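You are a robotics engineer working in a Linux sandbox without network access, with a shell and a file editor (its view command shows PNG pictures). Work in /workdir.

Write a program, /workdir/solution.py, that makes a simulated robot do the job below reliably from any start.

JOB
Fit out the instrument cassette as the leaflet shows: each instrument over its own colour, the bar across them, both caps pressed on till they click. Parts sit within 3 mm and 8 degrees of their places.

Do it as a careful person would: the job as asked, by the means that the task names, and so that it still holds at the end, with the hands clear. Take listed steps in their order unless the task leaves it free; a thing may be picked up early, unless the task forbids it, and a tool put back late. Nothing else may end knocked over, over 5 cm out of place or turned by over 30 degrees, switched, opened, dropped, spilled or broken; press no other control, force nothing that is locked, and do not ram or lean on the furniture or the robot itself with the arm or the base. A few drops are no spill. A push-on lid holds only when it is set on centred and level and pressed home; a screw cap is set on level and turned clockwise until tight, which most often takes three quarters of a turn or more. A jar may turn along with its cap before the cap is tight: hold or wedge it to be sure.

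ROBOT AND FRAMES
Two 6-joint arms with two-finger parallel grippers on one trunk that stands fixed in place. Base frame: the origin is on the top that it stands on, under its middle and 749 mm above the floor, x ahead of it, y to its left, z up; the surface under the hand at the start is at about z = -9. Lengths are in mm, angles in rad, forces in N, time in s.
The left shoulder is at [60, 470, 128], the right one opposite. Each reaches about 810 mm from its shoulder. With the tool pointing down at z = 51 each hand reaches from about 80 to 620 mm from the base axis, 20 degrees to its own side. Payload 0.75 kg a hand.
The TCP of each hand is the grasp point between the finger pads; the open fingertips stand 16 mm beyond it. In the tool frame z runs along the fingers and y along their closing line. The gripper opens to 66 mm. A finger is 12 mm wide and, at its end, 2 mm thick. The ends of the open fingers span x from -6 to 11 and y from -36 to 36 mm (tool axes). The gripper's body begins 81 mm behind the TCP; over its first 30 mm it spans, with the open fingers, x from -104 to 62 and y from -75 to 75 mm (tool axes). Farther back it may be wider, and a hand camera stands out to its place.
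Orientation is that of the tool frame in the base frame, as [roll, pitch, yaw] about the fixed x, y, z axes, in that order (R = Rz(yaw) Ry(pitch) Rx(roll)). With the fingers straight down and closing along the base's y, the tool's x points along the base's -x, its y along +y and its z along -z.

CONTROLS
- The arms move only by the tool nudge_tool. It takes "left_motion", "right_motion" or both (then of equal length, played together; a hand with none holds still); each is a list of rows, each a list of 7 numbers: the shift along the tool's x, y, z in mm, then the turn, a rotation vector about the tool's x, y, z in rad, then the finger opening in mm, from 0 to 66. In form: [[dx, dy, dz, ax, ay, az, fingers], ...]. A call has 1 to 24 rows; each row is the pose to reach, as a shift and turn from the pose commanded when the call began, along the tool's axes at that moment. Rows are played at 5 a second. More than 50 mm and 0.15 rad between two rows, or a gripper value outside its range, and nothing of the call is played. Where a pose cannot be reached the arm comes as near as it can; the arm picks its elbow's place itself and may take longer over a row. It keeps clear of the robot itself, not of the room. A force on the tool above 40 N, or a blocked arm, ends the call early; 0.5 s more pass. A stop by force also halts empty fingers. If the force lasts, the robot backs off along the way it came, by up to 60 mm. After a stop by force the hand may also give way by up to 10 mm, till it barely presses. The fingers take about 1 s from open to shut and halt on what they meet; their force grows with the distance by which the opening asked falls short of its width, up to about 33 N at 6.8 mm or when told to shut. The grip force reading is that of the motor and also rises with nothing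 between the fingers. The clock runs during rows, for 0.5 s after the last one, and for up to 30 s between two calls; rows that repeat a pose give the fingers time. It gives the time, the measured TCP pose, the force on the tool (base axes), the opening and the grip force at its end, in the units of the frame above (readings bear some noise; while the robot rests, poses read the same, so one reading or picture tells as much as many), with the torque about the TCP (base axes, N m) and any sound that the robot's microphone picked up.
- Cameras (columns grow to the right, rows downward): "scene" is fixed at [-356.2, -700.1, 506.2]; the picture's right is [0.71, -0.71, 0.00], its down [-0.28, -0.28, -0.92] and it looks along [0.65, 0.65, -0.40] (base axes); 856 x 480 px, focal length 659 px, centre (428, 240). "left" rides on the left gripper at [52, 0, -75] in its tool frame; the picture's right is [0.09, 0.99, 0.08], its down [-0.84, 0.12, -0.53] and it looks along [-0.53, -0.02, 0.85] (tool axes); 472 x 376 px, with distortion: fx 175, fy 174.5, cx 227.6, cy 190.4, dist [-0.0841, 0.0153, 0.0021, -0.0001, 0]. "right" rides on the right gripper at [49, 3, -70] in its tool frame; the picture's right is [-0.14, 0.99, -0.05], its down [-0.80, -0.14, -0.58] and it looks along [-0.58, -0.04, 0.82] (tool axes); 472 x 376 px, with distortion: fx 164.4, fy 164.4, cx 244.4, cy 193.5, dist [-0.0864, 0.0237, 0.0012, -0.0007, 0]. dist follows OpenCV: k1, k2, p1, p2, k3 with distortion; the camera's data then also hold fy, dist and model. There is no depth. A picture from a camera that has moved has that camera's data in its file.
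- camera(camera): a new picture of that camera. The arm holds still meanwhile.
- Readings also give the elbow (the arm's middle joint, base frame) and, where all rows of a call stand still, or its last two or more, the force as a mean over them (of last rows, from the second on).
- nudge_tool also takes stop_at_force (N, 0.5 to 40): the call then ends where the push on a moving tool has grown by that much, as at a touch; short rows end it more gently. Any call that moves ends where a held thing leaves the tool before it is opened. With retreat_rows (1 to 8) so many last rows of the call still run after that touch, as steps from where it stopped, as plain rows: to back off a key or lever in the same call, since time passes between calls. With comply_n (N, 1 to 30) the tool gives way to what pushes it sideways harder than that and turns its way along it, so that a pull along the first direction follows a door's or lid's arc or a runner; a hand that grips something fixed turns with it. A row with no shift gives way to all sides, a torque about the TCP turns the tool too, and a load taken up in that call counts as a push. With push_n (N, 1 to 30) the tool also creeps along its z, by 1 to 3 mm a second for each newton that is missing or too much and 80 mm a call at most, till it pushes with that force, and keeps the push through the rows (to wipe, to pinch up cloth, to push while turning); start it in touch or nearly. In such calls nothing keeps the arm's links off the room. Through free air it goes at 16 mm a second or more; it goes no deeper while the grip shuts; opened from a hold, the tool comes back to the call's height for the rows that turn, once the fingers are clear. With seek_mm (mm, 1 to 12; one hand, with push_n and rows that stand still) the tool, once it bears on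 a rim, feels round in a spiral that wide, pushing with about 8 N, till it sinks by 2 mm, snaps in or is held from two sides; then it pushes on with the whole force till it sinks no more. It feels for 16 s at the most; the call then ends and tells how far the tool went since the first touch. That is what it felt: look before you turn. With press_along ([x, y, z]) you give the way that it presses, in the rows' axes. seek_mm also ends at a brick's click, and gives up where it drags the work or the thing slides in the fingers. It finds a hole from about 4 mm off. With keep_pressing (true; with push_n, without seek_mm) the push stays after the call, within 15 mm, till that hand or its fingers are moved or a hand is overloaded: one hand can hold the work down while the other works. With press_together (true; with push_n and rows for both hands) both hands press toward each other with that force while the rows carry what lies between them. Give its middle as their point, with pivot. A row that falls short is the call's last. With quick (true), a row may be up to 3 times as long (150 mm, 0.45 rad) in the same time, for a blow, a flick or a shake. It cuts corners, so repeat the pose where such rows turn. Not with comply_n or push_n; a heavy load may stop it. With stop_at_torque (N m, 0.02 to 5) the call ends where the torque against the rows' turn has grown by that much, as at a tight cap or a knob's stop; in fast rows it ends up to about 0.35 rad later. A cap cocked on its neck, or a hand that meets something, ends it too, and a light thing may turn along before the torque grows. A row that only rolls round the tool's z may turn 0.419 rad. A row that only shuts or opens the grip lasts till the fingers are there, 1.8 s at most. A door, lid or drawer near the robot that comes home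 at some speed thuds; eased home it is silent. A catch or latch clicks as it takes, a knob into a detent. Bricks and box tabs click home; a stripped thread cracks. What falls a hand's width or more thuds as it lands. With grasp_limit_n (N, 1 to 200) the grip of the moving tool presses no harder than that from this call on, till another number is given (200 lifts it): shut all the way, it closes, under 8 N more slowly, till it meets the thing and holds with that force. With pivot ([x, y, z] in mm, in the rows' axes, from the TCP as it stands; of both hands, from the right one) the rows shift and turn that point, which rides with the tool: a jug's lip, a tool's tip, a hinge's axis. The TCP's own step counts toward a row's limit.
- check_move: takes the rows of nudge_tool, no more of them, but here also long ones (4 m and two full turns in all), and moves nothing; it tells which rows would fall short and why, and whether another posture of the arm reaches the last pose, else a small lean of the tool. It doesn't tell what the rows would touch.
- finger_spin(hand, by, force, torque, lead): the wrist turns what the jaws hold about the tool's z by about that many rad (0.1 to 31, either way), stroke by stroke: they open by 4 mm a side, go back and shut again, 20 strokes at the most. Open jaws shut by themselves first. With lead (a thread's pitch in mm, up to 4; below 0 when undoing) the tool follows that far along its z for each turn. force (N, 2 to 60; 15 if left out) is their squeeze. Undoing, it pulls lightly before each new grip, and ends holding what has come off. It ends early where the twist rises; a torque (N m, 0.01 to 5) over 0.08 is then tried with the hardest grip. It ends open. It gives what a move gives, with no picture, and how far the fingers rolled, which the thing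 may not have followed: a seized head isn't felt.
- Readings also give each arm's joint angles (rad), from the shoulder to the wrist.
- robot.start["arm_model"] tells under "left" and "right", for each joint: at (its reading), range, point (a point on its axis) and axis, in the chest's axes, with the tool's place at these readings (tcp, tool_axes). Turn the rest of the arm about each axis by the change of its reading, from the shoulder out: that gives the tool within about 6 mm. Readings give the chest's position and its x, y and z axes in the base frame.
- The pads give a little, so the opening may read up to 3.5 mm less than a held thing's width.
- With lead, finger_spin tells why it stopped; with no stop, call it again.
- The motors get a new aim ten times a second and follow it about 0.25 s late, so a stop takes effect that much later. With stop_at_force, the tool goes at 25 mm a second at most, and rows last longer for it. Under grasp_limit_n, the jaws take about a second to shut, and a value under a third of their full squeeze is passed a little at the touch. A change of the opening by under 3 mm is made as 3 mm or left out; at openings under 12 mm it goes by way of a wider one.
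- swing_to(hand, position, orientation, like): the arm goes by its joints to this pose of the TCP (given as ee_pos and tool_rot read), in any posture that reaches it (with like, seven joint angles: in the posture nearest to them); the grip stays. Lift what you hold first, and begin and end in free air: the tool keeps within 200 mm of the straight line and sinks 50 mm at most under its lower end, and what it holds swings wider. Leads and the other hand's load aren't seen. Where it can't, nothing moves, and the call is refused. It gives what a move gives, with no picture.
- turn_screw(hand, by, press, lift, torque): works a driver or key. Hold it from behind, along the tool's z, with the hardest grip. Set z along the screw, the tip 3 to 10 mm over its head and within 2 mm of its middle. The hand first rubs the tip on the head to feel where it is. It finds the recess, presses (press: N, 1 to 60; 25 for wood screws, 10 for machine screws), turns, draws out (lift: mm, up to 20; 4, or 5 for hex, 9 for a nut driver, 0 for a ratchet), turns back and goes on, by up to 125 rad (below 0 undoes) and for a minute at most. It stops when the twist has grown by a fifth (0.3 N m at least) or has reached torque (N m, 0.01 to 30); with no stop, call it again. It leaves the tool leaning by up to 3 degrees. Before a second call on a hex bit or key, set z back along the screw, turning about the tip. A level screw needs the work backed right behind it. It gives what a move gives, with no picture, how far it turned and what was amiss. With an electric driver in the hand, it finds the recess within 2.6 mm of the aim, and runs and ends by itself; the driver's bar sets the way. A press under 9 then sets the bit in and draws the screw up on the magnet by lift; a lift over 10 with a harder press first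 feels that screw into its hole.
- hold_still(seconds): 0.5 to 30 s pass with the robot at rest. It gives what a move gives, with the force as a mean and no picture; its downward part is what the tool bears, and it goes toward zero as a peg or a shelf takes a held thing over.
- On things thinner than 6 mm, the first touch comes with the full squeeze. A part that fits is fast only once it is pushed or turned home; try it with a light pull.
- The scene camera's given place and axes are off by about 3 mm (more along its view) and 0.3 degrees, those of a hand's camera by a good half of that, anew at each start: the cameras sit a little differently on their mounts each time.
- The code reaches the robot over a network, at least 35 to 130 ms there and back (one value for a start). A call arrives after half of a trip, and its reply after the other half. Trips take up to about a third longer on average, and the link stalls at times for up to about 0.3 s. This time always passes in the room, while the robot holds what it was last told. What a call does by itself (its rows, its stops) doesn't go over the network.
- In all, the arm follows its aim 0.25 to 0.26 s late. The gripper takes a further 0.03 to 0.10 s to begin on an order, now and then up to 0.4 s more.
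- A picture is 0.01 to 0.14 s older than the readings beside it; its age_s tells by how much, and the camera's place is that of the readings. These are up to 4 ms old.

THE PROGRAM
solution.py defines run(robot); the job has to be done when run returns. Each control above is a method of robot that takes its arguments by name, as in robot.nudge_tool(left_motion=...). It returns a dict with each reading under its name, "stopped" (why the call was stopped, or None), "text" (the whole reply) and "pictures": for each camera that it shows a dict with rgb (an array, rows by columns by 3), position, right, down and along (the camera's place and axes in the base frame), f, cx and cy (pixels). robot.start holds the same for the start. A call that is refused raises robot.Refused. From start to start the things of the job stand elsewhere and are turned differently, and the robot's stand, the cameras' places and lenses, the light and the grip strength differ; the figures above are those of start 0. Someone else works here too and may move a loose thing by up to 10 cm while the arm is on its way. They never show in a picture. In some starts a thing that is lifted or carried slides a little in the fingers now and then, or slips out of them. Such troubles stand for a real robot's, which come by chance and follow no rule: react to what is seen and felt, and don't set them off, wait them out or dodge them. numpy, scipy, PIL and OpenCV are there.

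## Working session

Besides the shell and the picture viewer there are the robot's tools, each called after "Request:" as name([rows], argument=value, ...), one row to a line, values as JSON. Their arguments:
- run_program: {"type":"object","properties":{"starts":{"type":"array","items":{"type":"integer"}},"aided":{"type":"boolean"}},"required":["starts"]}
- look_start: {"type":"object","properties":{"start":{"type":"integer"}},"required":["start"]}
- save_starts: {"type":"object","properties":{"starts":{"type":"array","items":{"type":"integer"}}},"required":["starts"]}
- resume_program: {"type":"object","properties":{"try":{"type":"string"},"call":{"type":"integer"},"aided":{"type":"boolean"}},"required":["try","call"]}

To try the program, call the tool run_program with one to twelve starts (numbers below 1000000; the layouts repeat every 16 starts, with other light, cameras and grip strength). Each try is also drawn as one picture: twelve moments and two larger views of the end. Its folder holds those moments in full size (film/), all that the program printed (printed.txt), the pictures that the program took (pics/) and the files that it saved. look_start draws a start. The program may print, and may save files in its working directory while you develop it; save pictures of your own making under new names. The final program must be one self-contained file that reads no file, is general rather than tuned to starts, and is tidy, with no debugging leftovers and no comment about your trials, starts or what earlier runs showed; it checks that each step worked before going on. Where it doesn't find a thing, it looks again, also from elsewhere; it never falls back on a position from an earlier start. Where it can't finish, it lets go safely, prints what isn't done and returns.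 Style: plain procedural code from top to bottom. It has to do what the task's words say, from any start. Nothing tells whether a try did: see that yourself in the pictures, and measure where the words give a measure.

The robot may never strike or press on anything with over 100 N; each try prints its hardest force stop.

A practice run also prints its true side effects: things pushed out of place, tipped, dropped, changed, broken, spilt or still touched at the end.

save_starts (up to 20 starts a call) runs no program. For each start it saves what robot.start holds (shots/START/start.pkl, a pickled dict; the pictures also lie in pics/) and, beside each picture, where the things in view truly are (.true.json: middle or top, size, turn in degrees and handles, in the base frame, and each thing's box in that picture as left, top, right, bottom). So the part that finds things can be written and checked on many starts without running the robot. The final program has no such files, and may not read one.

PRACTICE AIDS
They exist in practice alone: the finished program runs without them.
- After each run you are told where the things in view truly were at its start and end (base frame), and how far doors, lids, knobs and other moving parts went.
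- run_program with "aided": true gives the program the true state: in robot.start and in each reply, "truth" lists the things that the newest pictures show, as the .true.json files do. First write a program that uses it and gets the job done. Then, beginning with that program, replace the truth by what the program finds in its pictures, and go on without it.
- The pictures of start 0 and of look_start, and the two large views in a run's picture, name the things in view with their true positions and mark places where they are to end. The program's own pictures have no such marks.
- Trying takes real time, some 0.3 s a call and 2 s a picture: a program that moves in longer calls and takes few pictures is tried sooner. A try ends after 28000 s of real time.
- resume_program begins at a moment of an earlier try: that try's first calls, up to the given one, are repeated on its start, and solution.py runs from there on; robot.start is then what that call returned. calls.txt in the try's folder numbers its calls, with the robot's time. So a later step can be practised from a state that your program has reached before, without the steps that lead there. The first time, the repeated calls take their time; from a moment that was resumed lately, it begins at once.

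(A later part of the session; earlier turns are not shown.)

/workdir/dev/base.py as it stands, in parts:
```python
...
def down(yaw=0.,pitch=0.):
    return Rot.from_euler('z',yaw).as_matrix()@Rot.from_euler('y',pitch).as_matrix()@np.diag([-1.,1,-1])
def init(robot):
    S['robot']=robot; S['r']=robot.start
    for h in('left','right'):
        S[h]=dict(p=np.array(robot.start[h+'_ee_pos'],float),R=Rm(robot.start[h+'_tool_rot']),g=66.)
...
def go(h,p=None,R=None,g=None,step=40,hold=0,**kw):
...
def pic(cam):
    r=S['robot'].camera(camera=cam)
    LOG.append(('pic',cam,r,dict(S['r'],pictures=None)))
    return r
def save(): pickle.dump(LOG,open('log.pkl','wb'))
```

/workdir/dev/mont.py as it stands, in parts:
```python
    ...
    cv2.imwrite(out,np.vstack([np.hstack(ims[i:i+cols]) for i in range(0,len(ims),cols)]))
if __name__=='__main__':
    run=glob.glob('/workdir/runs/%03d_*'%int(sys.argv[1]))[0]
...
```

```bash
cd /workdir; cat > dev/kin.py <<'EOF'
import numpy as np
from scipy.spatial.transform import Rotation as Rot
SHOULDER={'left':np.array([60.,470,128.1]),'right':np.array([60.,-470,128.1])}
UPPER=np.array([59.5,0,300.]); FORE=300.; HAND=199.8
def rz(a): c,s=np.cos(a),np.sin(a); return np.array([[c,-s,0],[s,c,0],[0,0,1.]])
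def ry(a): c,s=np.cos(a),np.sin(a); return np.array([[c,0,s],[0,1.,0],[-s,0,c]])
def rx(a): c,s=np.cos(a),np.sin(a); return np.array([[1.,0,0],[0,c,-s],[0,s,c]])
def fk(h,q,full=False):
    p0=SHOULDER[h]; R0=rz(q[0]); R1=R0@ry(q[1]); pe=p0+R1@UPPER; R2=R1@ry(q[2]); pw=pe+R2[:,2]*FORE
    R3=R2@rz(q[3]); R4=R3@ry(q[4]); R=R4@rz(q[5]); p=pw+R[:,2]*HAND
    if not full: return p,R
    A=np.array([R0[:,2],R0[:,1],R0[:,1],R2[:,2],R3[:,1],R[:,2]]); P=np.array([p0,p0,pe,pw,pw,pw])
    return p,R,np.vstack([np.cross(A,p-P).T,A.T]),A,P
def ik(h,p,R):
    w=p-R[:,2]*HAND-SHOULDER[h]; a0=np.arctan2(w[1],w[0]); r=np.hypot(w[0],w[1]); d=np.linalg.norm(w)
    L=np.linalg.norm(UPPER); b=np.arctan2(UPPER[0],UPPER[2])
    c=(d*d-L*L-FORE**2)/(2*L*FORE)
    if abs(c)>1: return None
    e=np.arccos(c); a1=np.arctan2(r,w[2])-np.arctan2(FORE*np.sin(e),L+FORE*c)-b; a2=e+b
    W=(rz(a0)@ry(a1+a2)).T@R
    return np.array([a0,a1,a2,np.arctan2(W[1,2],W[0,2]),np.arccos(np.clip(W[2,2],-1,1)),np.arctan2(W[2,1],-W[2,0])])
def reach(h,p,R): return np.linalg.norm(np.array(p)-R[:,2]*HAND-SHOULDER[h])
EOF
cat dev/kin.py dev/base.py > solution.py; cat >> solution.py <<'EOF'
def run(robot):
    init(robot)
    rng=np.random.default_rng(1)
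    go('right',[300,-400,250],down()); go('left',[300,400,250],down())
    r=pic('scene')
    go('left',[330,150,200],down()); r2=pic('left')
    T={t['name']:t for t in robot.start['truth']+r['truth']+r2['truth']}
    C=np.array(T['instrument cassette']['centre'])
    for h,sg in (('left',1),('right',-1)):
        n=0
        while n<26:
            p=C+[rng.uniform(-90,10),rng.uniform(-100,100)+sg*20,rng.uniform(65,150)]
            yaw=rng.uniform(-2.2,2.2)-sg*0.8
            R=Rot.from_rotvec([rng.uniform(-0.5,0.1)*sg,rng.uniform(-0.4,0.0),0]).as_matrix()@down(yaw)
            if reach(h,p,R)>590: continue
            cam=p+R@[50,0,-73]; d=R.T@(C+[0,25,-20]-cam); 
            if d[0]/d[2]<-0.45 or d[0]/d[2]>0.1 or abs(d[1]/d[2])>0.6: continue
            go(h,p,R,hold=2); pic(h); n+=1
            if n%4==0:
                for k in range(8):
                    go(h,p+rng.normal(size=3)*(2 if k%2 else 5),Rot.from_rotvec(rng.normal(size=3)*0.01).as_matrix()@R,hold=k%3)
                    if k in(3,7): pic(h)
                go(h,hold=4)
        go(h,[300,sg*400,250],down())
    save()
EOF
```

```text
(no output)
```

Request:
run_program(starts=[0,1,2,3], aided=true)

```text
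start 0: the program ran to its end; ended at 249 s after 244 calls; force stops 0; side effects: none; picture: runs/004_start0/film.png
truly, at the start (base frame, mm): instrument comb middle [418.0, -399.0, 1.0], turned 33.0 degrees; instrument comb middle [184.0, -121.0, 1.0], turned -99.0 degrees; red mirror middle [300.0, 365.0, 10.0], turned -86.0 degrees; orange probe middle [295.0, 444.0, 10.0], turned -86.0 degrees; yellow explorer middle [313.0, 203.0, 10.0], turned 94.0 degrees; green scaler middle [298.0, 404.0, 10.0], turned -86.0 degrees; blue plugger middle [303.0, 324.0, 10.0], turned -86.0 degrees; purple burnisher middle [309.0, 243.0, 10.0], turned 94.0 degrees; black excavator middle [307.0, 283.0, 10.0], turned -86.0 degrees; dappen pot middle [387.0, -271.0, 8.0], turned 80.0 degrees; bur holder middle [343.0, -212.0, 12.0], turned -45.0 degrees; pellet dispenser middle [420.0, -224.0, 8.0], turned -36.0 degrees; hold-down bar middle [258.0, -298.0, -3.0], turned -6.0 degrees; bar cap middle [559.0, 464.0, -1.0], turned -169.0 degrees; bar cap middle [464.0, 255.0, -1.0], turned 51.0 degrees; instrument cassette middle [374.0, 22.0, 15.0], turned -91.0 degrees
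truly, at the end (base frame, mm): instrument comb middle [418.0, -399.0, 1.0], turned 33.0 degrees; instrument comb middle [184.0, -121.0, 1.0], turned -99.0 degrees; red mirror middle [301.0, 373.0, 10.0], turned -86.0 degrees; orange probe middle [296.0, 452.0, 10.0], turned -86.0 degrees; yellow explorer middle [316.0, 213.0, 10.0], turned 94.0 degrees; green scaler middle [299.0, 412.0, 10.0], turned -86.0 degrees; blue plugger middle [305.0, 332.0, 10.0], turned -86.0 degrees; purple burnisher middle [310.0, 252.0, 10.0], turned 94.0 degrees; black excavator middle [308.0, 292.0, 10.0], turned -86.0 degrees; dappen pot middle [387.0, -271.0, 8.0], turned 80.0 degrees; bur holder middle [343.0, -212.0, 12.0], turned -45.0 degrees; pellet dispenser middle [420.0, -224.0, 8.0], turned -36.0 degrees; hold-down bar middle [258.0, -298.0, -3.0], turned -6.0 degrees; bar cap middle [559.0, 464.0, -1.0], turned -169.0 degrees; bar cap middle [464.0, 255.0, -1.0], turned 51.0 degrees; instrument cassette middle [364.0, 22.0, 15.0], turned -87.0 degrees
rr [-25.9  95.4  34.5] [-21.18 -45.06  -4.04] F [0.9, 5.4, -0.3] g 66.0 None []
right t=223.5 cmd [366.1  -5.3 130.1] err [-22.1  90.4  41.9] [-20.32 -44.93  -3.83] F [-1.6, -7.2, 0.9] g 66.0 None []
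right t=224.6 cmd [372.3 -13.  131.2] err [-25.9  94.9  30.7] [-22.01 -44.84  -3.15] F [-0.9, -2.3, -4.1] g 66.0 None []
right t=225.6 cmd [365.8  -5.8 128.6] err [-20.6  89.1  41.3] [-20.49 -45.26  -4.03] F [0.5, 7.6, 3.7] g 66.0 None []
right t=227.2 cmd [365.8  -5.8 128.6] err [-20.6  89.   41.1] [-20.49 -45.26  -4.03] F [0.6, 7.9, 4.2] g 66.0 None []
right t=229.1 cmd [377.7 -94.2 153.6] err [-38.  154.7  14.6] [-52.89 -37.89  89.09] F [-1.3, -9.0, -8.1] g 66.0 None []
right t=229.9 cmd [354.5  11.  119.4] err [-15.1  49.6  48.9] [  68.68  -15.13 -116.71] F [0.1, 2.1, -5.2] g 66.0 None []
right t=231.5 cmd [3.555e+02 2.000e-01 1.373e+02] err [-22.   59.2  51.5] [-86.98 -28.27 115.88] F [-0.6, -7.9, 0.8] g 66.0 None []
right t=233.1 cmd [359.3  -6.  127.6] err [-25.5  70.   41.4] [ 51.28 -30.99 -85.14] F [7.0, 33.3, 4.3] g 66.0 None []
right t=233.9 cmd [359.   -3.8 126.3] err [-22.8  66.9  51.1] [ 51.76 -30.95 -85.65] F [-4.6, -15.5, -7.9] g 66.0 None []
right t=234.9 cmd [360.6  -4.1 126.4] err [-23.5  67.4  43.2] [ 50.54 -31.18 -85.55] F [6.4, 33.6, 5.1] g 66.0 None []
right t=236.0 cmd [361.6  -2.3 134.6] err [-27.4  59.9  41.6] [ 50.96 -30.96 -85.78] F [-0.7, -8.8, -8.0] g 66.0 None []
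right t=236.8 cmd [358.6 -10.8 127.3] err [-24.9  71.4  52.6] [ 51.91 -30.76 -86.22] F [-5.0, -19.4, -5.8] g 66.0 None []
right t=237.8 cmd [362.2 -12.1 132.3] err [-32.8  72.1  52. ] [ 51.72 -29.92 -86.05] F [-4.7, -25.8, -7.8] g 66.0 None []
right t=238.9 cmd [357.5  -5.6 129.2] err [-25.9  67.6  61.3] [ 52.87 -30.13 -86.07] F [-7.3, -27.5, -6.5] g 66.0 None []
right t=239.7 cmd [360.2  -3.5 120. ] err [-20.7  64.5  67.1] [ 52.11 -29.75 -86.12] F [-7.9, -27.5, -5.5] g 66.0 None []
right t=240.7 cmd [362.   -2.2 128.6] err [-24.1  61.9  45.3] [ 50.82 -31.12 -85.98] F [7.9, 31.7, 4.6] g 66.0 None []
right t=242.3 cmd [362.   -2.2 128.6] err [-24.1  61.9  45.3] [ 50.82 -31.12 -85.98] F [7.2, 31.8, 5.2] g 66.0 None []
right t=243.0 cmd [352.4  44.2 165. ] err [-14.5  15.5   8.9] [ 32.39 -19.69 -67.66] F [8.1, 31.2, 4.4] g 66.0 None []
right t=246.6 cmd [300.2  41.2 150.2] err [21.3 69.5 24.7] [ 33.36 -19.45 -67.21] F [-4.9, -20.4, -5.8] g 66.0 None []
right t=248.6 cmd [ 300. -400.  250.] err [-170.   439.3 -174. ] [ 22.33 -33.83 -31.56] F [1.2, 20.9, -1.4] g 66.0 None []

start 1: the program ran to its end; ended at 294 s after 244 calls; force stops 0; side effects: none; picture: runs/004_start1/film.png
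truly, at the start (base frame, mm): instrument comb middle [97.0, 139.0, 1.0], turned 24.0 degrees; instrument comb middle [210.0, -183.0, 1.0], turned 34.0 degrees; red mirror middle [276.0, 499.0, 10.0], turned -89.0 degrees; orange probe middle [276.0, 540.0, 10.0], turned -89.0 degrees; yellow explorer middle [283.0, 292.0, 10.0], turned 91.0 degrees; green scaler middle [281.0, 332.0, 10.0], turned -89.0 degrees; blue plugger middle [279.0, 416.0, 10.0], turned -89.0 degrees; purple burnisher middle [281.0, 375.0, 10.0], turned -89.0 degrees; black excavator middle [278.0, 458.0, 10.0], turned -89.0 degrees; dappen pot middle [146.0, -39.0, 7.0], turned 90.0 degrees; bur holder middle [69.0, -224.0, 11.0], turned -45.0 degrees; pellet dispenser middle [304.0, -250.0, 7.0], turned -59.0 degrees; hold-down bar middle [210.0, -107.0, -4.0], turned 12.0 degrees; bar cap middle [385.0, 607.0, -2.0], turned 96.0 degrees; bar cap middle [142.0, 579.0, -2.0], turned 1.0 degrees; model premolar middle [395.0, -491.0, 20.0], turned -84.0 degrees
truly, at the end (base frame, mm): instrument comb middle [97.0, 139.0, 1.0], turned 24.0 degrees; instrument comb middle [210.0, -183.0, 1.0], turned 34.0 degrees; red mirror middle [278.0, 498.0, 10.0], turned -88.0 degrees; orange probe middle [277.0, 539.0, 10.0], turned -88.0 degrees; yellow explorer middle [285.0, 291.0, 10.0], turned 91.0 degrees; green scaler middle [283.0, 331.0, 10.0], turned -89.0 degrees; blue plugger middle [281.0, 415.0, 10.0], turned -88.0 degrees; purple burnisher middle [283.0, 374.0, 10.0], turned -88.0 degrees; black excavator middle [279.0, 457.0, 10.0], turned -88.0 degrees; dappen pot middle [146.0, -39.0, 7.0], turned 90.0 degrees; bur holder middle [69.0, -224.0, 11.0], turned -45.0 degrees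; pellet dispenser middle [304.0, -250.0, 7.0], turned -59.0 degrees; hold-down bar middle [210.0, -107.0, -4.0], turned 12.0 degrees; cassette leaflet middle [541.0, 125.0, 130.0], turned -90.0 degrees; model premolar middle [290.0, -448.0, 20.0], turned -84.0 degrees; model incisor middle [296.0, -501.0, 21.0], turned -84.0 degrees
ght t=253.6 cmd [260.4 124.   81.4] err [ 86.9 -32.1   2.3] [ 26.26  27.64 -82.74] F [8.3, 19.4, 2.2] g 66.0 None []
right t=254.4 cmd [261.3 131.3  81.8] err [ 91.2 -41.1   5.9] [ 26.57  27.92 -82.35] F [-7.2, -15.3, -5.4] g 66.0 None []
right t=255.4 cmd [257.7 127.7  82.3] err [ 94.7 -36.5   9.4] [ 26.87  27.88 -82.46] F [-6.7, -17.0, -5.4] g 66.0 None []
right t=257.2 cmd [257.7 127.7  82.3] err [ 94.7 -36.5   9.4] [ 26.87  27.88 -82.46] F [-7.2, -16.8, -4.6] g 66.0 None []
right t=262.3 cmd [221.5  35.5 142.9] err [40.1 45.7  7.3] [ 26.32  27.21 -83.02] F [5.0, 14.2, -3.1] g 66.0 None []
right t=267.4 cmd [240.8  72.6 120.1] err [54.4  8.4 25.3] [ 28.06  27.98 -81.55] F [-0.8, -0.5, 4.2] g 66.0 None []
right t=270.2 cmd [302.5  65.3 149.5] err [ -5.6 -50.3 -37.1] [ 26.27  27.75 -82.7 ] F [10.2, 20.1, -1.8] g 66.0 None []
right t=273.4 cmd [291.7  45.9 119.3] err [-15.5  -8.4 -22.7] [ 26.3   27.41 -82.47] F [6.5, 13.8, -1.2] g 66.0 None []
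right t=274.6 cmd [281.   26.5  89.2] err [-9.3 15.4  9.8] [  4.69   6.63 -19.01] F [0.0, -3.7, -3.8] g 66.0 None []
right t=275.6 cmd [274.9  31.3  84.8] err [-6.5 15.2 20. ] [  5.6    6.96 -18.59] F [-5.2, -18.3, -1.4] g 66.0 None []
right t=276.7 cmd [281.3  28.2  85. ] err [-11.1  18.1  18.1] [  5.32   6.32 -18.9 ] F [1.1, 9.1, 3.6] g 66.0 None []
right t=277.9 cmd [283.5  19.   93.9] err [-12.9  16.9   0.4] [  4.18   6.48 -19.22] F [5.9, 18.7, -2.5] g 66.0 None []
right t=278.8 cmd [284.7  27.6  91. ] err [-12.1  12.6  10.2] [  4.51   6.69 -18.91] F [-3.7, -11.1, -4.4] g 66.0 None []
right t=280.0 cmd [281.   25.9  82.1] err [-8.1 17.5 20.8] [  5.55   6.43 -18.8 ] F [3.2, 6.4, 5.2] g 66.0 None []
right t=281.2 cmd [280.   29.7  89.6] err [-8.3 13.4 16.8] [  5.01   6.9  -18.9 ] F [-4.1, -16.7, -2.7] g 66.0 None []
right t=282.0 cmd [279.7  33.4  86.1] err [-7.9 14.7 22.7] [  5.37   6.86 -18.3 ] F [-4.1, -7.8, 2.8] g 66.0 None []
right t=283.1 cmd [282.7  26.1  87.5] err [-11.2  18.7  18.3] [  5.63   6.61 -18.45] F [2.2, 8.0, 2.7] g 66.0 None []
right t=284.9 cmd [282.7  26.1  87.5] err [-11.2  18.7  18.2] [  5.63   6.61 -18.45] F [0.6, 7.9, 1.4] g 66.0 None []
right t=288.9 cmd [250.2  27.8 107.6] err [-5.5 21.1 22.2] [  5.48   6.85 -19.37] F [-4.8, -18.3, -3.7] g 66.0 None []
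right t=290.9 cmd [286.   56.6 146. ] err [ 1.3  6.6 19.4] [  5.41   6.36 -18.9 ] F [-9.9, -17.8, -5.3] g 66.0 None []
right t=294.1 cmd [ 300. -400.  250.] err [-134.4   19.3  -20. ] [  6.13   6.42 -18.48] F [7.9, 5.2, 7.1] g 66.0 None []

start 2: the program ran to its end; ended at 246 s after 243 calls; force stops 1, the hardest at 50 N; side effects: none; picture: runs/004_start2/film.png
truly, at the start (base frame, mm): instrument comb middle [148.0, 90.0, 3.0], turned -80.0 degrees; instrument comb middle [503.0, -174.0, 3.0], turned -137.0 degrees; red mirror middle [265.0, 448.0, 11.0], turned -117.0 degrees; orange probe middle [335.0, 586.0, 11.0], turned -117.0 degrees; yellow explorer middle [230.0, 379.0, 11.0], turned 63.0 degrees; green scaler middle [300.0, 517.0, 11.0], turned -116.0 degrees; blue plugger middle [317.0, 552.0, 11.0], turned -117.0 degrees; purple burnisher middle [282.0, 483.0, 11.0], turned -117.0 degrees; black excavator middle [247.0, 414.0, 11.0], turned -117.0 degrees; dappen pot middle [251.0, -105.0, 9.0], turned -64.0 degrees; bur holder middle [341.0, -72.0, 12.0], turned 3.0 degrees; pellet dispenser middle [339.0, -149.0, 9.0], turned 19.0 degrees; hold-down bar middle [285.0, -215.0, -2.0], turned -3.0 degrees; bar cap middle [89.0, 336.0, 0.0], turned 89.0 degrees; model premolar middle [398.0, -472.0, 24.0], turned -84.0 degrees; model incisor middle [346.0, -478.0, 25.0], turned -84.0 degrees
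truly, at the end (base frame, mm): instrument comb middle [148.0, 90.0, 3.0], turned -80.0 degrees; instrument comb middle [503.0, -174.0, 3.0], turned -137.0 degrees; red mirror middle [265.0, 448.0, 11.0], turned -117.0 degrees; orange probe middle [335.0, 586.0, 11.0], turned -117.0 degrees; yellow explorer middle [230.0, 379.0, 11.0], turned 63.0 degrees; green scaler middle [300.0, 517.0, 11.0], turned -116.0 degrees; blue plugger middle [317.0, 552.0, 11.0], turned -117.0 degrees; purple burnisher middle [282.0, 483.0, 11.0], turned -117.0 degrees; black excavator middle [247.0, 414.0, 11.0], turned -117.0 degrees; dappen pot middle [251.0, -105.0, 9.0], turned -64.0 degrees; bur holder middle [341.0, -72.0, 12.0], turned 3.0 degrees; pellet dispenser middle [339.0, -149.0, 9.0], turned 19.0 degrees; hold-down bar middle [285.0, -215.0, -2.0], turned -3.0 degrees; bar cap middle [89.0, 336.0, 0.0], turned 89.0 degrees; bar cap middle [25.0, 166.0, 0.0], turned 58.0 degrees; cassette leaflet middle [550.0, 166.0, 129.0], turned -82.0 degrees
 -61.8] [  7.74  25.45 -96.87] F [-9.7, -20.7, -5.7] g 65.9 None []
right t=220.6 cmd [264.5  31.9 153.6] err [ 25.2  58.2 -70.6] [  6.92  25.16 -97.31] F [-1.4, -4.3, -4.3] g 65.9 None []
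right t=221.3 cmd [264.1  35.9 149.8] err [ 27.2  55.4 -66.7] [  6.92  25.64 -97.57] F [1.2, 2.6, -1.3] g 65.9 None []
right t=222.3 cmd [265.7  35.2 150.8] err [ 26.7  56.1 -68.5] [  7.35  25.74 -97.22] F [9.5, 17.9, 1.1] g 65.9 None []
right t=223.9 cmd [265.7  35.2 150.8] err [ 26.7  56.1 -68.5] [  7.35  25.74 -97.22] F [9.5, 19.1, 1.6] g 65.9 None []
right t=225.5 cmd [284.3   7.7 122.8] err [-25.6  79.  -51.9] [  8.83  26.39 -97.29] F [-8.3, -30.0, -4.1] g 65.9 None []
right t=228.7 cmd [288.    6.5 157.3] err [-28.6  64.6 -75.9] [  6.73  24.75 -97.08] F [8.4, 27.2, 1.0] g 65.9 None []
right t=230.7 cmd [261.6  30.9  83.1] err [ 15.9  88.2 -46.4] [  8.27  25.94 -97.59] F [-8.1, -27.8, -0.8] g 65.9 None []
right t=232.5 cmd [233.1   0.7 153.6] err [ 37.5 121.4 -87.1] [  1.48   1.21 -30.2 ] F [-3.1, -10.7, 0.7] g 65.9 None []
right t=233.5 cmd [235.2   2.7 165.6] err [  36.7  117.7 -101. ] [  0.24   1.58 -30.47] F [2.6, 8.6, -0.7] g 65.9 None []
right t=234.5 cmd [230.5  -2.6 155.1] err [  38.8  118.9 -109. ] [ -0.48   1.56 -30.82] F [4.3, 10.7, -3.9] g 65.9 None []
right t=235.7 cmd [228.3  -5.1 156.9] err [  37.   121.1 -109.6] [ -0.62   1.37 -30.84] F [10.0, 31.1, -0.7] g 65.9 None []
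right t=236.4 cmd [233.6   0.4 153.3] err [ 33.2 119.7 -85.4] [  2.12   1.58 -30.6 ] F [-5.0, -15.8, -1.0] g 65.9 None []
right t=237.4 cmd [229.6   3.4 159.8] err [ 36.2 119.2 -87.9] [  1.72   1.53 -31.  ] F [-3.3, -8.0, -0.6] g 65.9 None []
right t=238.6 cmd [234.5   4.4 156.7] err [  34.9  116.6 -106.3] [  0.16   1.71 -30.48] F [6.0, 20.7, -1.3] g 65.9 None []
right t=239.4 cmd [227.6   3.1 156. ] err [ 39.9 119.6 -89.3] [  1.62   1.13 -30.66] F [-3.5, -14.8, -0.3] g 65.9 None []
right t=240.5 cmd [235.4   0.8 153.6] err [  33.2  116.4 -108.7] [ -0.17   1.63 -31.07] F [9.6, 32.5, 0.0] g 65.9 None []
right t=242.1 cmd [235.4   0.8 153.6] err [  33.3  116.1 -108.9] [ -0.17   1.63 -31.07] F [9.7, 31.1, 0.2] g 65.9 None []
right t=243.2 cmd [238.5 114.7 129. ] err [ 36.2   7.2 -62.3] [  23.71   45.1  -137.83] F [-3.3, -11.9, 0.1] g 65.9 None []
right t=244.0 cmd [258.4  97.6 109.9] err [ 15.7  24.1 -45.1] [  24.04   42.5  -116.32] F [-0.8, -4.8, 1.9] g 65.9 None []
right t=245.8 cmd [ 300. -400.  250.] err [-194.2  553.5 -113.3] [ 13.86   8.71 -57.65] F [0.7, 4.4, -3.7] g 65.9 None []

start 3: the program ran to its end; ended at 270 s after 243 calls; force stops 0; side effects: none; picture: runs/004_start3/film.png
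truly, at the start (base frame, mm): instrument comb middle [351.0, -366.0, 9.0], turned -177.0 degrees; instrument comb middle [175.0, -315.0, 9.0], turned 2.0 degrees; red mirror middle [318.0, 378.0, 17.0], turned -112.0 degrees; orange probe middle [350.0, 540.0, 18.0], turned -109.0 degrees; yellow explorer middle [270.0, 309.0, 18.0], turned 71.0 degrees; green scaler middle [309.0, 424.0, 18.0], turned -109.0 degrees; blue plugger middle [336.0, 502.0, 18.0], turned -109.0 degrees; purple burnisher middle [322.0, 464.0, 18.0], turned -109.0 degrees; black excavator middle [282.0, 347.0, 18.0], turned -109.0 degrees; dappen pot middle [176.0, -133.0, 15.0], turned 163.0 degrees; bur holder middle [165.0, -204.0, 19.0], turned 17.0 degrees; pellet dispenser middle [393.0, -183.0, 15.0], turned 41.0 degrees; hold-down bar middle [390.0, -278.0, 4.0], turned -11.0 degrees; bar cap middle [497.0, 35.0, 6.0], turned -37.0 degrees; bar cap middle [225.0, 218.0, 6.0], turned -88.0 degrees; instrument cassette middle [358.0, 60.0, 22.0], turned -92.0 degrees
truly, at the end (base frame, mm): instrument comb middle [351.0, -366.0, 9.0], turned -177.0 degrees; instrument comb middle [175.0, -315.0, 9.0], turned 2.0 degrees; red mirror middle [318.0, 378.0, 17.0], turned -112.0 degrees; orange probe middle [350.0, 540.0, 18.0], turned -109.0 degrees; yellow explorer middle [270.0, 309.0, 18.0], turned 71.0 degrees; green scaler middle [309.0, 424.0, 18.0], turned -109.0 degrees; blue plugger middle [336.0, 502.0, 18.0], turned -109.0 degrees; purple burnisher middle [322.0, 464.0, 18.0], turned -109.0 degrees; black excavator middle [282.0, 347.0, 18.0], turned -109.0 degrees; dappen pot middle [176.0, -133.0, 15.0], turned 163.0 degrees; bur holder middle [165.0, -204.0,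 19.0], turned 17.0 degrees; pellet dispenser middle [393.0, -183.0, 15.0], turned 41.0 degrees; hold-down bar middle [390.0, -278.0, 4.0], turned -11.0 degrees; bar cap middle [497.0, 35.0, 6.0], turned -37.0 degrees; bar cap middle [225.0, 218.0, 6.0], turned -88.0 degrees; cassette leaflet middle [630.0, 46.0, 137.0], turned -96.0 degrees
3] err [ 102.7 -104.8   69.8] [ 19.81  16.6  -88.87] F [-9.8, -12.0, -5.9] g 66.0 None []
right t=241.2 cmd [329.6  39.5 118.6] err [  92.4 -104.5   54.6] [ 17.76  16.11 -89.05] F [10.3, 11.9, 3.0] g 66.0 None []
right t=242.0 cmd [334.3  46.7 118.1] err [  89.2 -113.5   55.2] [ 19.54  15.38 -89.07] F [-1.5, -0.1, -5.3] g 66.0 None []
right t=242.9 cmd [328.7  43.7 120. ] err [  95.8 -106.7   54.1] [ 18.85  15.69 -89.18] F [13.1, 12.3, 3.2] g 66.0 None []
right t=244.6 cmd [328.7  43.7 120. ] err [  95.9 -106.7   54.1] [ 18.85  15.69 -89.18] F [13.7, 12.9, 2.6] g 66.0 None []
right t=245.3 cmd [329.9  28.8  92.3] err [ 91.9 -92.1  81.7] [  48.12   27.81 -146.38] F [-2.9, -3.1, -5.9] g 66.0 None []
right t=246.2 cmd [300.3  61.4 108.4] err [ 121.5 -124.3   66.6] [-38.04 -31.93 150.3 ] F [-2.7, -4.5, -5.7] g 66.0 None []
right t=249.6 cmd [315.3  55.3 117.9] err [  89.6 -109.4   76.1] [-39.64 -34.03 150.22] F [-13.5, -19.3, -9.1] g 66.0 None []
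right t=254.4 cmd [361.7 -56.2 160.6] err [12.7 95.6 95.4] [-40.87 -33.66 165.78] F [-2.9, -8.7, -2.0] g 66.0 None []
right t=255.3 cmd [366.2 -54.9 166.1] err [ 4.  95.9 73. ] [-39.68 -31.12 166.79] F [5.7, 12.7, 1.2] g 66.0 None []
right t=256.2 cmd [359.7 -51.9 162.5] err [15.6 91.3 71.8] [-39.64 -30.49 166.38] F [8.9, 19.8, 4.6] g 66.0 None []
right t=257.0 cmd [359.9 -57.9 148.5] err [ 16.9  99.  102.9] [-40.88 -33.61 165.35] F [-4.1, -8.5, -2.4] g 66.0 None []
right t=258.0 cmd [362.1 -54.6 160.5] err [ 9.6 92.9 74.3] [-39.76 -30.47 166.68] F [7.9, 17.6, 3.5] g 66.0 None []
right t=259.0 cmd [370.3 -62.4 159.1] err [ -6.3 104.2  97. ] [-40.75 -33.78 165.29] F [-3.1, -9.1, -1.9] g 66.0 None []
right t=260.2 cmd [358.9 -60.1 157.9] err [ 16.4 103.5  78.4] [-39.75 -30.4  166.95] F [8.9, 19.9, 4.6] g 66.0 None []
right t=261.0 cmd [363.3 -61.5 173.2] err [  2.8 100.7  74.8] [-39.71 -30.88 166.42] F [0.3, -0.1, -6.2] g 66.0 None []
right t=262.0 cmd [361.2 -57.5 160.7] err [ 9.2 97.2 82.5] [-39.78 -31.54 166.36] F [6.7, 15.8, 4.2] g 66.0 None []
right t=263.6 cmd [361.2 -57.5 160.7] err [ 9.2 97.2 82.4] [-39.78 -31.54 166.36] F [6.8, 15.9, 5.3] g 66.0 None []
right t=266.8 cmd [313.1 105.8 149.1] err [ 101.  -207.7   45.6] [  39.26   31.86 -167.66] F [15.4, 18.3, 6.3] g 66.0 None []
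right t=267.6 cmd [293.8 -36.   89.9] err [121.  -66.5 104.7] [-10.25  10.72 -58.24] F [7.4, 8.7, -0.4] g 66.0 None []
right t=270.0 cmd [ 300. -400.  250.] err [-94.6 146.8 136.3] [ -5.54   7.83 -72.66] F [1.8, 3.1, -5.3] g 66.0 None []
```

```bash
cd /workdir; cat > dev/a1.py <<'EOF'
import pickle,sys; sys.path.insert(0,'dev')
from kin import *
np.set_printoptions(precision=2,suppress=True,linewidth=170)
keys=set()
for s in range(4):
    L=pickle.load(open(f'runs/004_start{s}/log.pkl','rb'))
    seen={'left':0,'right':0}; i=0
    for e in L:
        if e[0]!='move': continue
        _,h,p,R,r=e; i+=1
        ex={k:v for k,v in r.items() if not(k.startswith('left_') or k.startswith('right_') or k.startswith('chest') or k in('text','truth','time_s') or 'joints allow' in k) and v}
        if ex and seen[h]<2:
            seen[h]+=1; print(s,i,h,ik(h,p,R),r[h+'_joint angles'],ex)
EOF
python3 dev/a1.py
```

```text
0 5 left [-1.02  0.58  1.07  0.13  1.36  1.84] [0.963, 0.23, 0.0, 1.717, -0.152, 0.857, 3.054] {'left hand out of reach, approached as far as the arm can': 'row 7 (row 7: joint 6 at its end (1 is at the shoulder); short by 8.0 mm and 0.14 rad)'}
0 6 left [-0.94  0.11  1.94 -0.09  0.62  0.12] [0.96, 0.232, 0.0, 1.712, -0.136, 0.862, 3.056] {'left hand out of reach, approached as far as the arm can': 'row 1 (row 1: joint 6 at its end (1 is at the shoulder); short by 4.0 mm and 0.122 rad)'}
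0 87 right [ 1.05  0.2   1.89 -0.2   0.48  2.28] [1.091, 0.363, 0.0, 1.656, -0.304, 0.677, -3.058] {'right hand out of reach, approached as far as the arm can': 'row 17 (row 17: joint 6 at its end (1 is at the shoulder); short by 6.0 mm and 0.157 rad)'}
0 101 right [ 1.19  0.81  0.77 -0.27  1.38 -1.12] [0.897, 1.014, 0.0, 0.267, 0.051, 1.538, 0.562] {'right hand out of reach, approached as far as the arm can': 'row 8 (row 8: the arm is stretched; short by 5.0 mm and 0.14 rad)'}
1 5 left [-1.06  0.24  1.61  0.15  1.16  1.77] [0.998, -0.063, 0.0, 2.124, -0.188, 0.752, 3.053] {'left hand out of reach, approached as far as the arm can': 'row 6 (row 6: joint 6 at its end (1 is at the shoulder); short by 4.0 mm and 0.07 rad)'}
1 6 left [-0.97 -0.18  2.29 -0.07  0.56  0.08] [0.986, -0.059, 0.0, 2.117, -0.166, 0.761, 3.053] {'left hand out of reach, approached as far as the arm can': 'row 1 (row 1: joint 6 at its end (1 is at the shoulder); short by 4.0 mm and 0.105 rad)'}
1 111 right [1.15 0.4  1.48 0.18 0.83 1.72] [1.22, 0.499, 0.0, 1.326, 0.045, 0.908, -3.054] {'right hand out of reach, approached as far as the arm can': 'row 13 (row 13: joint 6 at its end (1 is at the shoulder); short by 5.0 mm and 0.14 rad)'}
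1 112 right [ 1.14  0.68  0.88  0.01  1.3  -1.26] [1.22, 0.499, 0.0, 1.326, 0.037, 0.908, -3.058] {'right hand out of reach, approached as far as the arm can': 'row 1 (row 1: joint 6 at its end (1 is at the shoulder); short by 4.0 mm and 0.122 rad)'}
2 5 left [-1.03  0.18  1.69  0.15  1.14  1.79] [0.969, -0.108, 0.0, 2.169, -0.176, 0.752, 3.06] {'left hand out of reach, approached as far as the arm can': 'row 7 (row 7: joint 6 at its end (1 is at the shoulder); short by 9.0 mm and 0.157 rad)'}
2 6 left [-0.94 -0.24  2.34 -0.1   0.57  0.14] [0.955, -0.105, 0.0, 2.164, -0.152, 0.761, 3.06] {'left hand out of reach, approached as far as the arm can': 'row 1 (row 1: joint 6 at its end (1 is at the shoulder); short by 4.0 mm and 0.105 rad)'}
2 85 right [ 1.21  0.57  1.03 -0.2   1.34  1.31] [1.196, 0.579, 0.0, 1.031, -0.208, 1.342, 1.3] {'stops so far': '1, the hardest at 50 N'}
2 86 right [ 1.31  0.36  1.68 -0.4   0.59  2.66] [1.3, 0.405, 0.0, 1.674, -0.414, 0.597, 2.658] {'stops so far': '1, the hardest at 50 N'}
3 5 left [-1.    0.42  1.31  0.14  1.27  1.84] [0.946, 0.108, 0.0, 1.866, -0.154, 0.829, 3.053] {'left hand out of reach, approached as far as the arm can': 'row 7 (row 7: joint 6 at its end (1 is at the shoulder); short by 7.0 mm and 0.122 rad)'}
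3 6 left [-0.91 -0.02  2.08 -0.11  0.61  0.17] [0.939, 0.108, 0.0, 1.861, -0.14, 0.84, 3.058] {'left hand out of reach, approached as far as the arm can': 'row 1 (row 1: joint 6 at its end (1 is at the shoulder); short by 5.0 mm and 0.122 rad)'}
3 100 right [ 1.08  0.59  1.16 -0.21  0.99  0.01] [1.023, 0.581, 0.0, 1.131, -0.206, 1.108, 0.602] {'stopped': 'stopped in row 15 (right hand): the arm was blocked (hand on the other arm); the commanded pose is now the measured one', 'stops so far': 1, 'stopped in row 15 (right hand)': 'the arm was blocked (hand on the other arm); the commanded pose is now the measured one'}
3 101 right [ 1.2   0.7   0.76 -0.11  1.65  1.55] [1.072, 0.902, 0.0, 0.295, 0.028, 1.848, 1.894] {'right hand out of reach, approached as far as the arm can': 'row 10 (row 10: the arm is stretched; short by 4.0 mm and 0.052 rad)', 'stops so far': 1}
```

```bash
cd /workdir; cat > dev/base.py <<'EOF'
import cv2, pickle, time
S={}
LOG=[]
def Rm(rpy): return Rot.from_euler('xyz',rpy).as_matrix()
def rv(v): return Rot.from_rotvec(v).as_matrix()
FLIP=np.diag([-1.,1,-1])
def down(yaw=0.,pitch=0.): return rz(yaw)@ry(pitch)@FLIP
def wrap(a): return (a+np.pi)%(2*np.pi)-np.pi
def init(robot):
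    S['robot']=robot; S['r']=robot.start
    for h in('left','right'):
        S[h]=dict(p=np.array(robot.start[h+'_ee_pos'],float),R=Rm(robot.start[h+'_tool_rot']),g=66.)
def meas(h): return np.array(S['r'][h+'_ee_pos'],float),Rm(S['r'][h+'_tool_rot'])
def split(h,p,R):
    ax=np.cross([0,0,-1.],R[:,2]); n=np.linalg.norm(ax); t=ax/max(n,1e-9)*np.arctan2(n,-R[2,2])
    Y=rv(-t)@R@FLIP; yaw=np.arctan2(Y[1,0],Y[0,0]); q=ik(h,p,R); ref=q[0]-q[5]
    return np.r_[p-R[:,2]*HAND,t,ref+wrap(yaw-ref)]
def go(h,p=None,R=None,g=None,step=40,hold=0,**kw):
    c=S[h]
    p=c['p'] if p is None else np.array(p,float); R=c['R'] if R is None else R; g=c['g'] if g is None else g
    a=split(h,c['p'],c['R']); b=split(h,p,R)
    n=max(1,int(np.ceil(max(np.linalg.norm(p-c['p'])/step,(np.linalg.norm((b-a)[3:6])+abs(b[6]-a[6]))/0.14))))
    P=[]
    for i in range(1,n+1):
        v=a+(b-a)*i/n; Ri=rv(v[3:6])@down(v[6]); P.append((v[:3]+Ri[:,2]*HAND,Ri))
    P+=[P[-1]]*hold
    for k in range(0,len(P),24):
        rows=[[*map(float,c['R'].T@(pi-c['p'])),*map(float,Rot.from_matrix(c['R'].T@Ri).as_rotvec()),float(g)] for pi,Ri in P[k:k+24]]
        r=S['robot'].nudge_tool(**{h+'_motion':rows},**kw)
        S['r']=r; c.update(p=P[k:k+24][-1][0],R=P[k:k+24][-1][1],g=g)
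        LOG.append(('move',h,c['p'],c['R'],{k:v for k,v in r.items() if k!='pictures'}))
        if r['stopped'] or 'out of reach' in r['text']:
            print(r['stopped'],[v for k,v in r.items() if 'out of reach' in k]); c['p'],c['R']=meas(h); break
    return r
def pic(cam):
    r=S['robot'].camera(camera=cam)
    LOG.append(('pic',cam,r,dict(S['r'],pictures=None)))
    return r
def save(): pickle.dump(LOG,open('log.pkl','wb'))
EOF
cat dev/kin.py dev/base.py > solution.py; cat >> solution.py <<'EOF'
def run(robot):
    init(robot)
    rng=np.random.default_rng(int(robot.start['left_ee_pos'][0]*10))
    go('right',[300,-400,250],down()); go('left',[300,400,250],down())
    r=pic('scene')
    go('left',[330,150,200],down()); r2=pic('left')
    T={t['name']:t for t in robot.start['truth']+r['truth']+r2['truth']}
    C=np.array(T['instrument cassette']['centre'])
    for h,sg in (('left',1),('right',-1)):
        n=0
        while n<26:
            p=C+[rng.uniform(-90,10),rng.uniform(-100,100)+sg*20,rng.uniform(85,160)]
            yaw=rng.uniform(-2.2,2.2)-sg*0.8
            R=Rot.from_rotvec([rng.uniform(-0.5,0.1)*sg,rng.uniform(-0.4,0.0),0]).as_matrix()@down(yaw)
            if reach(h,p,R)>590 or abs(ik(h,p,R)[5])>2.9: continue
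            cam=p+R@[50,0,-73]; d=R.T@(C+[0,25,-20]-cam); 
            if d[0]/d[2]<-1.3 or d[0]/d[2]>-0.3 or abs(d[1]/d[2])>0.6: continue
            go(h,p,R,hold=2); pic(h); n+=1
            if n%4==0:
                for k in range(8):
                    go(h,p+rng.uniform(-1,1,size=3)*(3 if k%2 else 7),Rot.from_rotvec(rng.normal(size=3)*0.007).as_matrix()@R,hold=k%3)
                    if k in(3,7): pic(h)
                go(h,hold=4)
        go(h,[300,sg*400,250],down())
    save()
EOF
```

```text
(no output)
```

Request:
run_program(starts=[0,1,2], aided=true)

```text
start 0: the program ran to its end; ended at 304 s after 251 calls; force stops 0; side effects: none; picture: runs/005_start0/film.png
truly, at the start (base frame, mm): instrument comb middle [418.0, -399.0, 1.0], turned 33.0 degrees; instrument comb middle [184.0, -121.0, 1.0], turned -99.0 degrees; red mirror middle [300.0, 365.0, 10.0], turned -86.0 degrees; orange probe middle [295.0, 444.0, 10.0], turned -86.0 degrees; yellow explorer middle [313.0, 203.0, 10.0], turned 94.0 degrees; green scaler middle [298.0, 404.0, 10.0], turned -86.0 degrees; blue plugger middle [303.0, 324.0, 10.0], turned -86.0 degrees; purple burnisher middle [309.0, 243.0, 10.0], turned 94.0 degrees; black excavator middle [307.0, 283.0, 10.0], turned -86.0 degrees; dappen pot middle [387.0, -271.0, 8.0], turned 80.0 degrees; bur holder middle [343.0, -212.0, 12.0], turned -45.0 degrees; pellet dispenser middle [420.0, -224.0, 8.0], turned -36.0 degrees; hold-down bar middle [258.0, -298.0, -3.0], turned -6.0 degrees; bar cap middle [559.0, 464.0, -1.0], turned -169.0 degrees; bar cap middle [464.0, 255.0, -1.0], turned 51.0 degrees; instrument cassette middle [374.0, 22.0, 15.0], turned -91.0 degrees
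truly, at the end (base frame, mm): instrument comb middle [418.0, -399.0, 1.0], turned 33.0 degrees; instrument comb middle [184.0, -121.0, 1.0], turned -99.0 degrees; red mirror middle [300.0, 365.0, 10.0], turned -86.0 degrees; orange probe middle [295.0, 444.0, 10.0], turned -86.0 degrees; yellow explorer middle [313.0, 203.0, 10.0], turned 94.0 degrees; green scaler middle [298.0, 404.0, 10.0], turned -86.0 degrees; blue plugger middle [303.0, 324.0, 10.0], turned -86.0 degrees; purple burnisher middle [309.0, 243.0, 10.0], turned 94.0 degrees; black excavator middle [307.0, 283.0, 10.0], turned -86.0 degrees; dappen pot middle [387.0, -271.0, 8.0], turned 80.0 degrees; bur holder middle [343.0, -212.0, 12.0], turned -45.0 degrees; pellet dispenser middle [420.0, -224.0, 8.0], turned -36.0 degrees; hold-down bar middle [258.0, -298.0, -3.0], turned -6.0 degrees; bar cap middle [559.0, 464.0, -1.0], turned -169.0 degrees; bar cap middle [464.0, 255.0, -1.0], turned 51.0 degrees; model molar middle [315.0, -523.0, 20.0], turned -96.0 degrees

start 1: the program ran to its end; ended at 310 s after 248 calls; force stops 0; side effects: none; picture: runs/005_start1/film.png
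truly, at the start (base frame, mm): instrument comb middle [97.0, 139.0, 1.0], turned 24.0 degrees; instrument comb middle [210.0, -183.0, 1.0], turned 34.0 degrees; red mirror middle [276.0, 499.0, 10.0], turned -89.0 degrees; orange probe middle [276.0, 540.0, 10.0], turned -89.0 degrees; yellow explorer middle [283.0, 292.0, 10.0], turned 91.0 degrees; green scaler middle [281.0, 332.0, 10.0], turned -89.0 degrees; blue plugger middle [279.0, 416.0, 10.0], turned -89.0 degrees; purple burnisher middle [281.0, 375.0, 10.0], turned -89.0 degrees; black excavator middle [278.0, 458.0, 10.0], turned -89.0 degrees; dappen pot middle [146.0, -39.0, 7.0], turned 90.0 degrees; bur holder middle [69.0, -224.0, 11.0], turned -45.0 degrees; pellet dispenser middle [304.0, -250.0, 7.0], turned -59.0 degrees; hold-down bar middle [210.0, -107.0, -4.0], turned 12.0 degrees; bar cap middle [385.0, 607.0, -2.0], turned 96.0 degrees; bar cap middle [142.0, 579.0, -2.0], turned 1.0 degrees; model premolar middle [395.0, -491.0, 20.0], turned -84.0 degrees
truly, at the end (base frame, mm): instrument comb middle [97.0, 139.0, 1.0], turned 24.0 degrees; instrument comb middle [210.0, -183.0, 1.0], turned 34.0 degrees; red mirror middle [276.0, 499.0, 10.0], turned -89.0 degrees; orange probe middle [276.0, 540.0, 10.0], turned -89.0 degrees; yellow explorer middle [283.0, 292.0, 10.0], turned 91.0 degrees; green scaler middle [281.0, 332.0, 10.0], turned -89.0 degrees; blue plugger middle [279.0, 416.0, 10.0], turned -89.0 degrees; purple burnisher middle [281.0, 375.0, 10.0], turned -89.0 degrees; black excavator middle [278.0, 458.0, 10.0], turned -89.0 degrees; dappen pot middle [146.0, -39.0, 7.0], turned 90.0 degrees; bur holder middle [69.0, -224.0, 11.0], turned -45.0 degrees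; pellet dispenser middle [304.0, -250.0, 7.0], turned -59.0 degrees; hold-down bar middle [210.0, -107.0, -4.0], turned 12.0 degrees; model premolar middle [290.0, -448.0, 20.0], turned -84.0 degrees; model molar middle [340.0, -442.0, 19.0], turned -84.0 degrees; model molar middle [390.0, -437.0, 19.0], turned -84.0 degrees

start 2: the program ran to its end; ended at 285 s after 248 calls; force stops 0; side effects: none; picture: runs/005_start2/film.png
truly, at the start (base frame, mm): instrument comb middle [148.0, 90.0, 3.0], turned -80.0 degrees; instrument comb middle [503.0, -174.0, 3.0], turned -137.0 degrees; red mirror middle [265.0, 448.0, 11.0], turned -117.0 degrees; orange probe middle [335.0, 586.0, 11.0], turned -117.0 degrees; yellow explorer middle [230.0, 379.0, 11.0], turned 63.0 degrees; green scaler middle [300.0, 517.0, 11.0], turned -116.0 degrees; blue plugger middle [317.0, 552.0, 11.0], turned -117.0 degrees; purple burnisher middle [282.0, 483.0, 11.0], turned -117.0 degrees; black excavator middle [247.0, 414.0, 11.0], turned -117.0 degrees; dappen pot middle [251.0, -105.0, 9.0], turned -64.0 degrees; bur holder middle [341.0, -72.0, 12.0], turned 3.0 degrees; pellet dispenser middle [339.0, -149.0, 9.0], turned 19.0 degrees; hold-down bar middle [285.0, -215.0, -2.0], turned -3.0 degrees; bar cap middle [89.0, 336.0, 0.0], turned 89.0 degrees; model premolar middle [398.0, -472.0, 24.0], turned -84.0 degrees; model incisor middle [346.0, -478.0, 25.0], turned -84.0 degrees
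truly, at the end (base frame, mm): instrument comb middle [148.0, 90.0, 3.0], turned -80.0 degrees; instrument comb middle [503.0, -174.0, 3.0], turned -137.0 degrees; red mirror middle [265.0, 448.0, 11.0], turned -117.0 degrees; orange probe middle [335.0, 586.0, 11.0], turned -117.0 degrees; yellow explorer middle [230.0, 379.0, 11.0], turned 63.0 degrees; green scaler middle [300.0, 517.0, 11.0], turned -116.0 degrees; blue plugger middle [317.0, 552.0, 11.0], turned -117.0 degrees; purple burnisher middle [282.0, 483.0, 11.0], turned -117.0 degrees; black excavator middle [247.0, 414.0, 11.0], turned -117.0 degrees; dappen pot middle [251.0, -105.0, 9.0], turned -64.0 degrees; bur holder middle [341.0, -72.0, 12.0], turned 3.0 degrees; pellet dispenser middle [339.0, -149.0, 9.0], turned 19.0 degrees; hold-down bar middle [285.0, -215.0, -2.0], turned -3.0 degrees; bar cap middle [89.0, 336.0, 0.0], turned 89.0 degrees; model premolar middle [288.0, -427.0, 24.0], turned -84.0 degrees; model molar middle [340.0, -421.0, 23.0], turned -84.0 degrees
```

```bash
cd /workdir; python3 -c "import matplotlib; print(matplotlib.__version__)"; cat > dev/a2.py <<'EOF'
import pickle,sys; sys.path.insert(0,'dev')
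from kin import *
import cv2
np.set_printoptions(precision=2,suppress=True,linewidth=170)
def load(f,h):
    L=pickle.load(open(f,'rb')); D=[]
    for e in L:
        if e[0]!='move' or e[1]!=h: continue
        _,_,p,R,r=e
        qc=ik(h,p,R); q=ik(h,np.array(r[h+'_ee_pos']),Rot.from_euler('xyz',r[h+'_tool_rot']).as_matrix())
        J=fk(h,q,True)[2]; tau=J.T@np.r_[np.array(r[h+'_force'])/1000,r[h+'_moment']]
        qj=np.array(r[h+'_joint angles'])[[0,1,3,4,5,6]]*([-1,1,1,-1,1,-1] if h=='left' else 1)
        D.append((qc,q,tau,qj))
    return np.array(D)
def scat(sets,W=280,H=220,title=''):
    im=np.full((H,W,3),255,np.uint8); X=np.concatenate([s[0] for s in sets]);Y=np.concatenate([s[1] for s in sets])
    x0,x1,y0,y1=X.min(),X.max(),Y.min(),Y.max()
    f=lambda x,y:(int(10+(x-x0)/(x1-x0+1e-9)*(W-20)),int(H-10-(y-y0)/(y1-y0+1e-9)*(H-30)))
    cv2.line(im,f(x0,0),f(x1,0),(200,200,200));cv2.line(im,f(0,y0),f(0,y1),(200,200,200))
    cols=[(0,0,255),(0,160,0),(255,0,0),(0,160,255),(160,160,0),(255,0,255),(0,0,0),(120,120,120)]
    for k,(x,y) in enumerate(sets):
        for a,b in zip(x,y): cv2.circle(im,f(a,b),1,cols[k%8],-1)
    cv2.putText(im,'%s x%.1f..%.1f y%.1f..%.1f'%(title,x0,x1,y0,y1),(2,12),0,0.38,(0,0,0)); cv2.rectangle(im,(0,0),(W-1,H-1),(0,0,0))
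    return im
if __name__=='__main__':
    Ds=[load(f'runs/005_start{s}/log.pkl',h) for h in('left','right') for s in range(3)]
    rows=[[],[],[]]
    for j in range(6):
        rows[0].append(scat([(np.clip((D[1:,0,j]-D[:-1,1,j])*1000,-60,60),(D[1:,0,j]-D[1:,1,j])*1000) for D in Ds],title='j%d e vs pre'%j))
        rows[1].append(scat([((D[:,0,j]-D[:,1,j])*1000,D[:,2,j]) for D in Ds],title='tau vs e'))
        rows[2].append(scat([(np.array([np.hypot(*(fk('left',q)[0]-SHOULDER['left'])[:2]) for q in D[:,1]]),(D[:,0,j]-D[:,1,j])*1000) for D in Ds],title='e vs r'))
    cv2.imwrite('v/a.png',np.vstack([np.hstack(r) for r in rows]))
    print([((D[:,3]-D[:,1])*1000).std(0) for D in Ds[:2]])
EOF
python3 dev/a2.py
```

```text
[array([0.65, 0.97, 1.37, 1.11, 1.43, 1.2 ]), array([0.94, 0.83, 0.77, 1.34, 1.08, 1.46])]Traceback (most recent call last):
  File "<string>", line 1, in <module>
    import matplotlib; print(matplotlib.__version__)
    ^^^^^^^^^^^^^^^^^
ModuleNotFoundError: No module named 'matplotlib'
```

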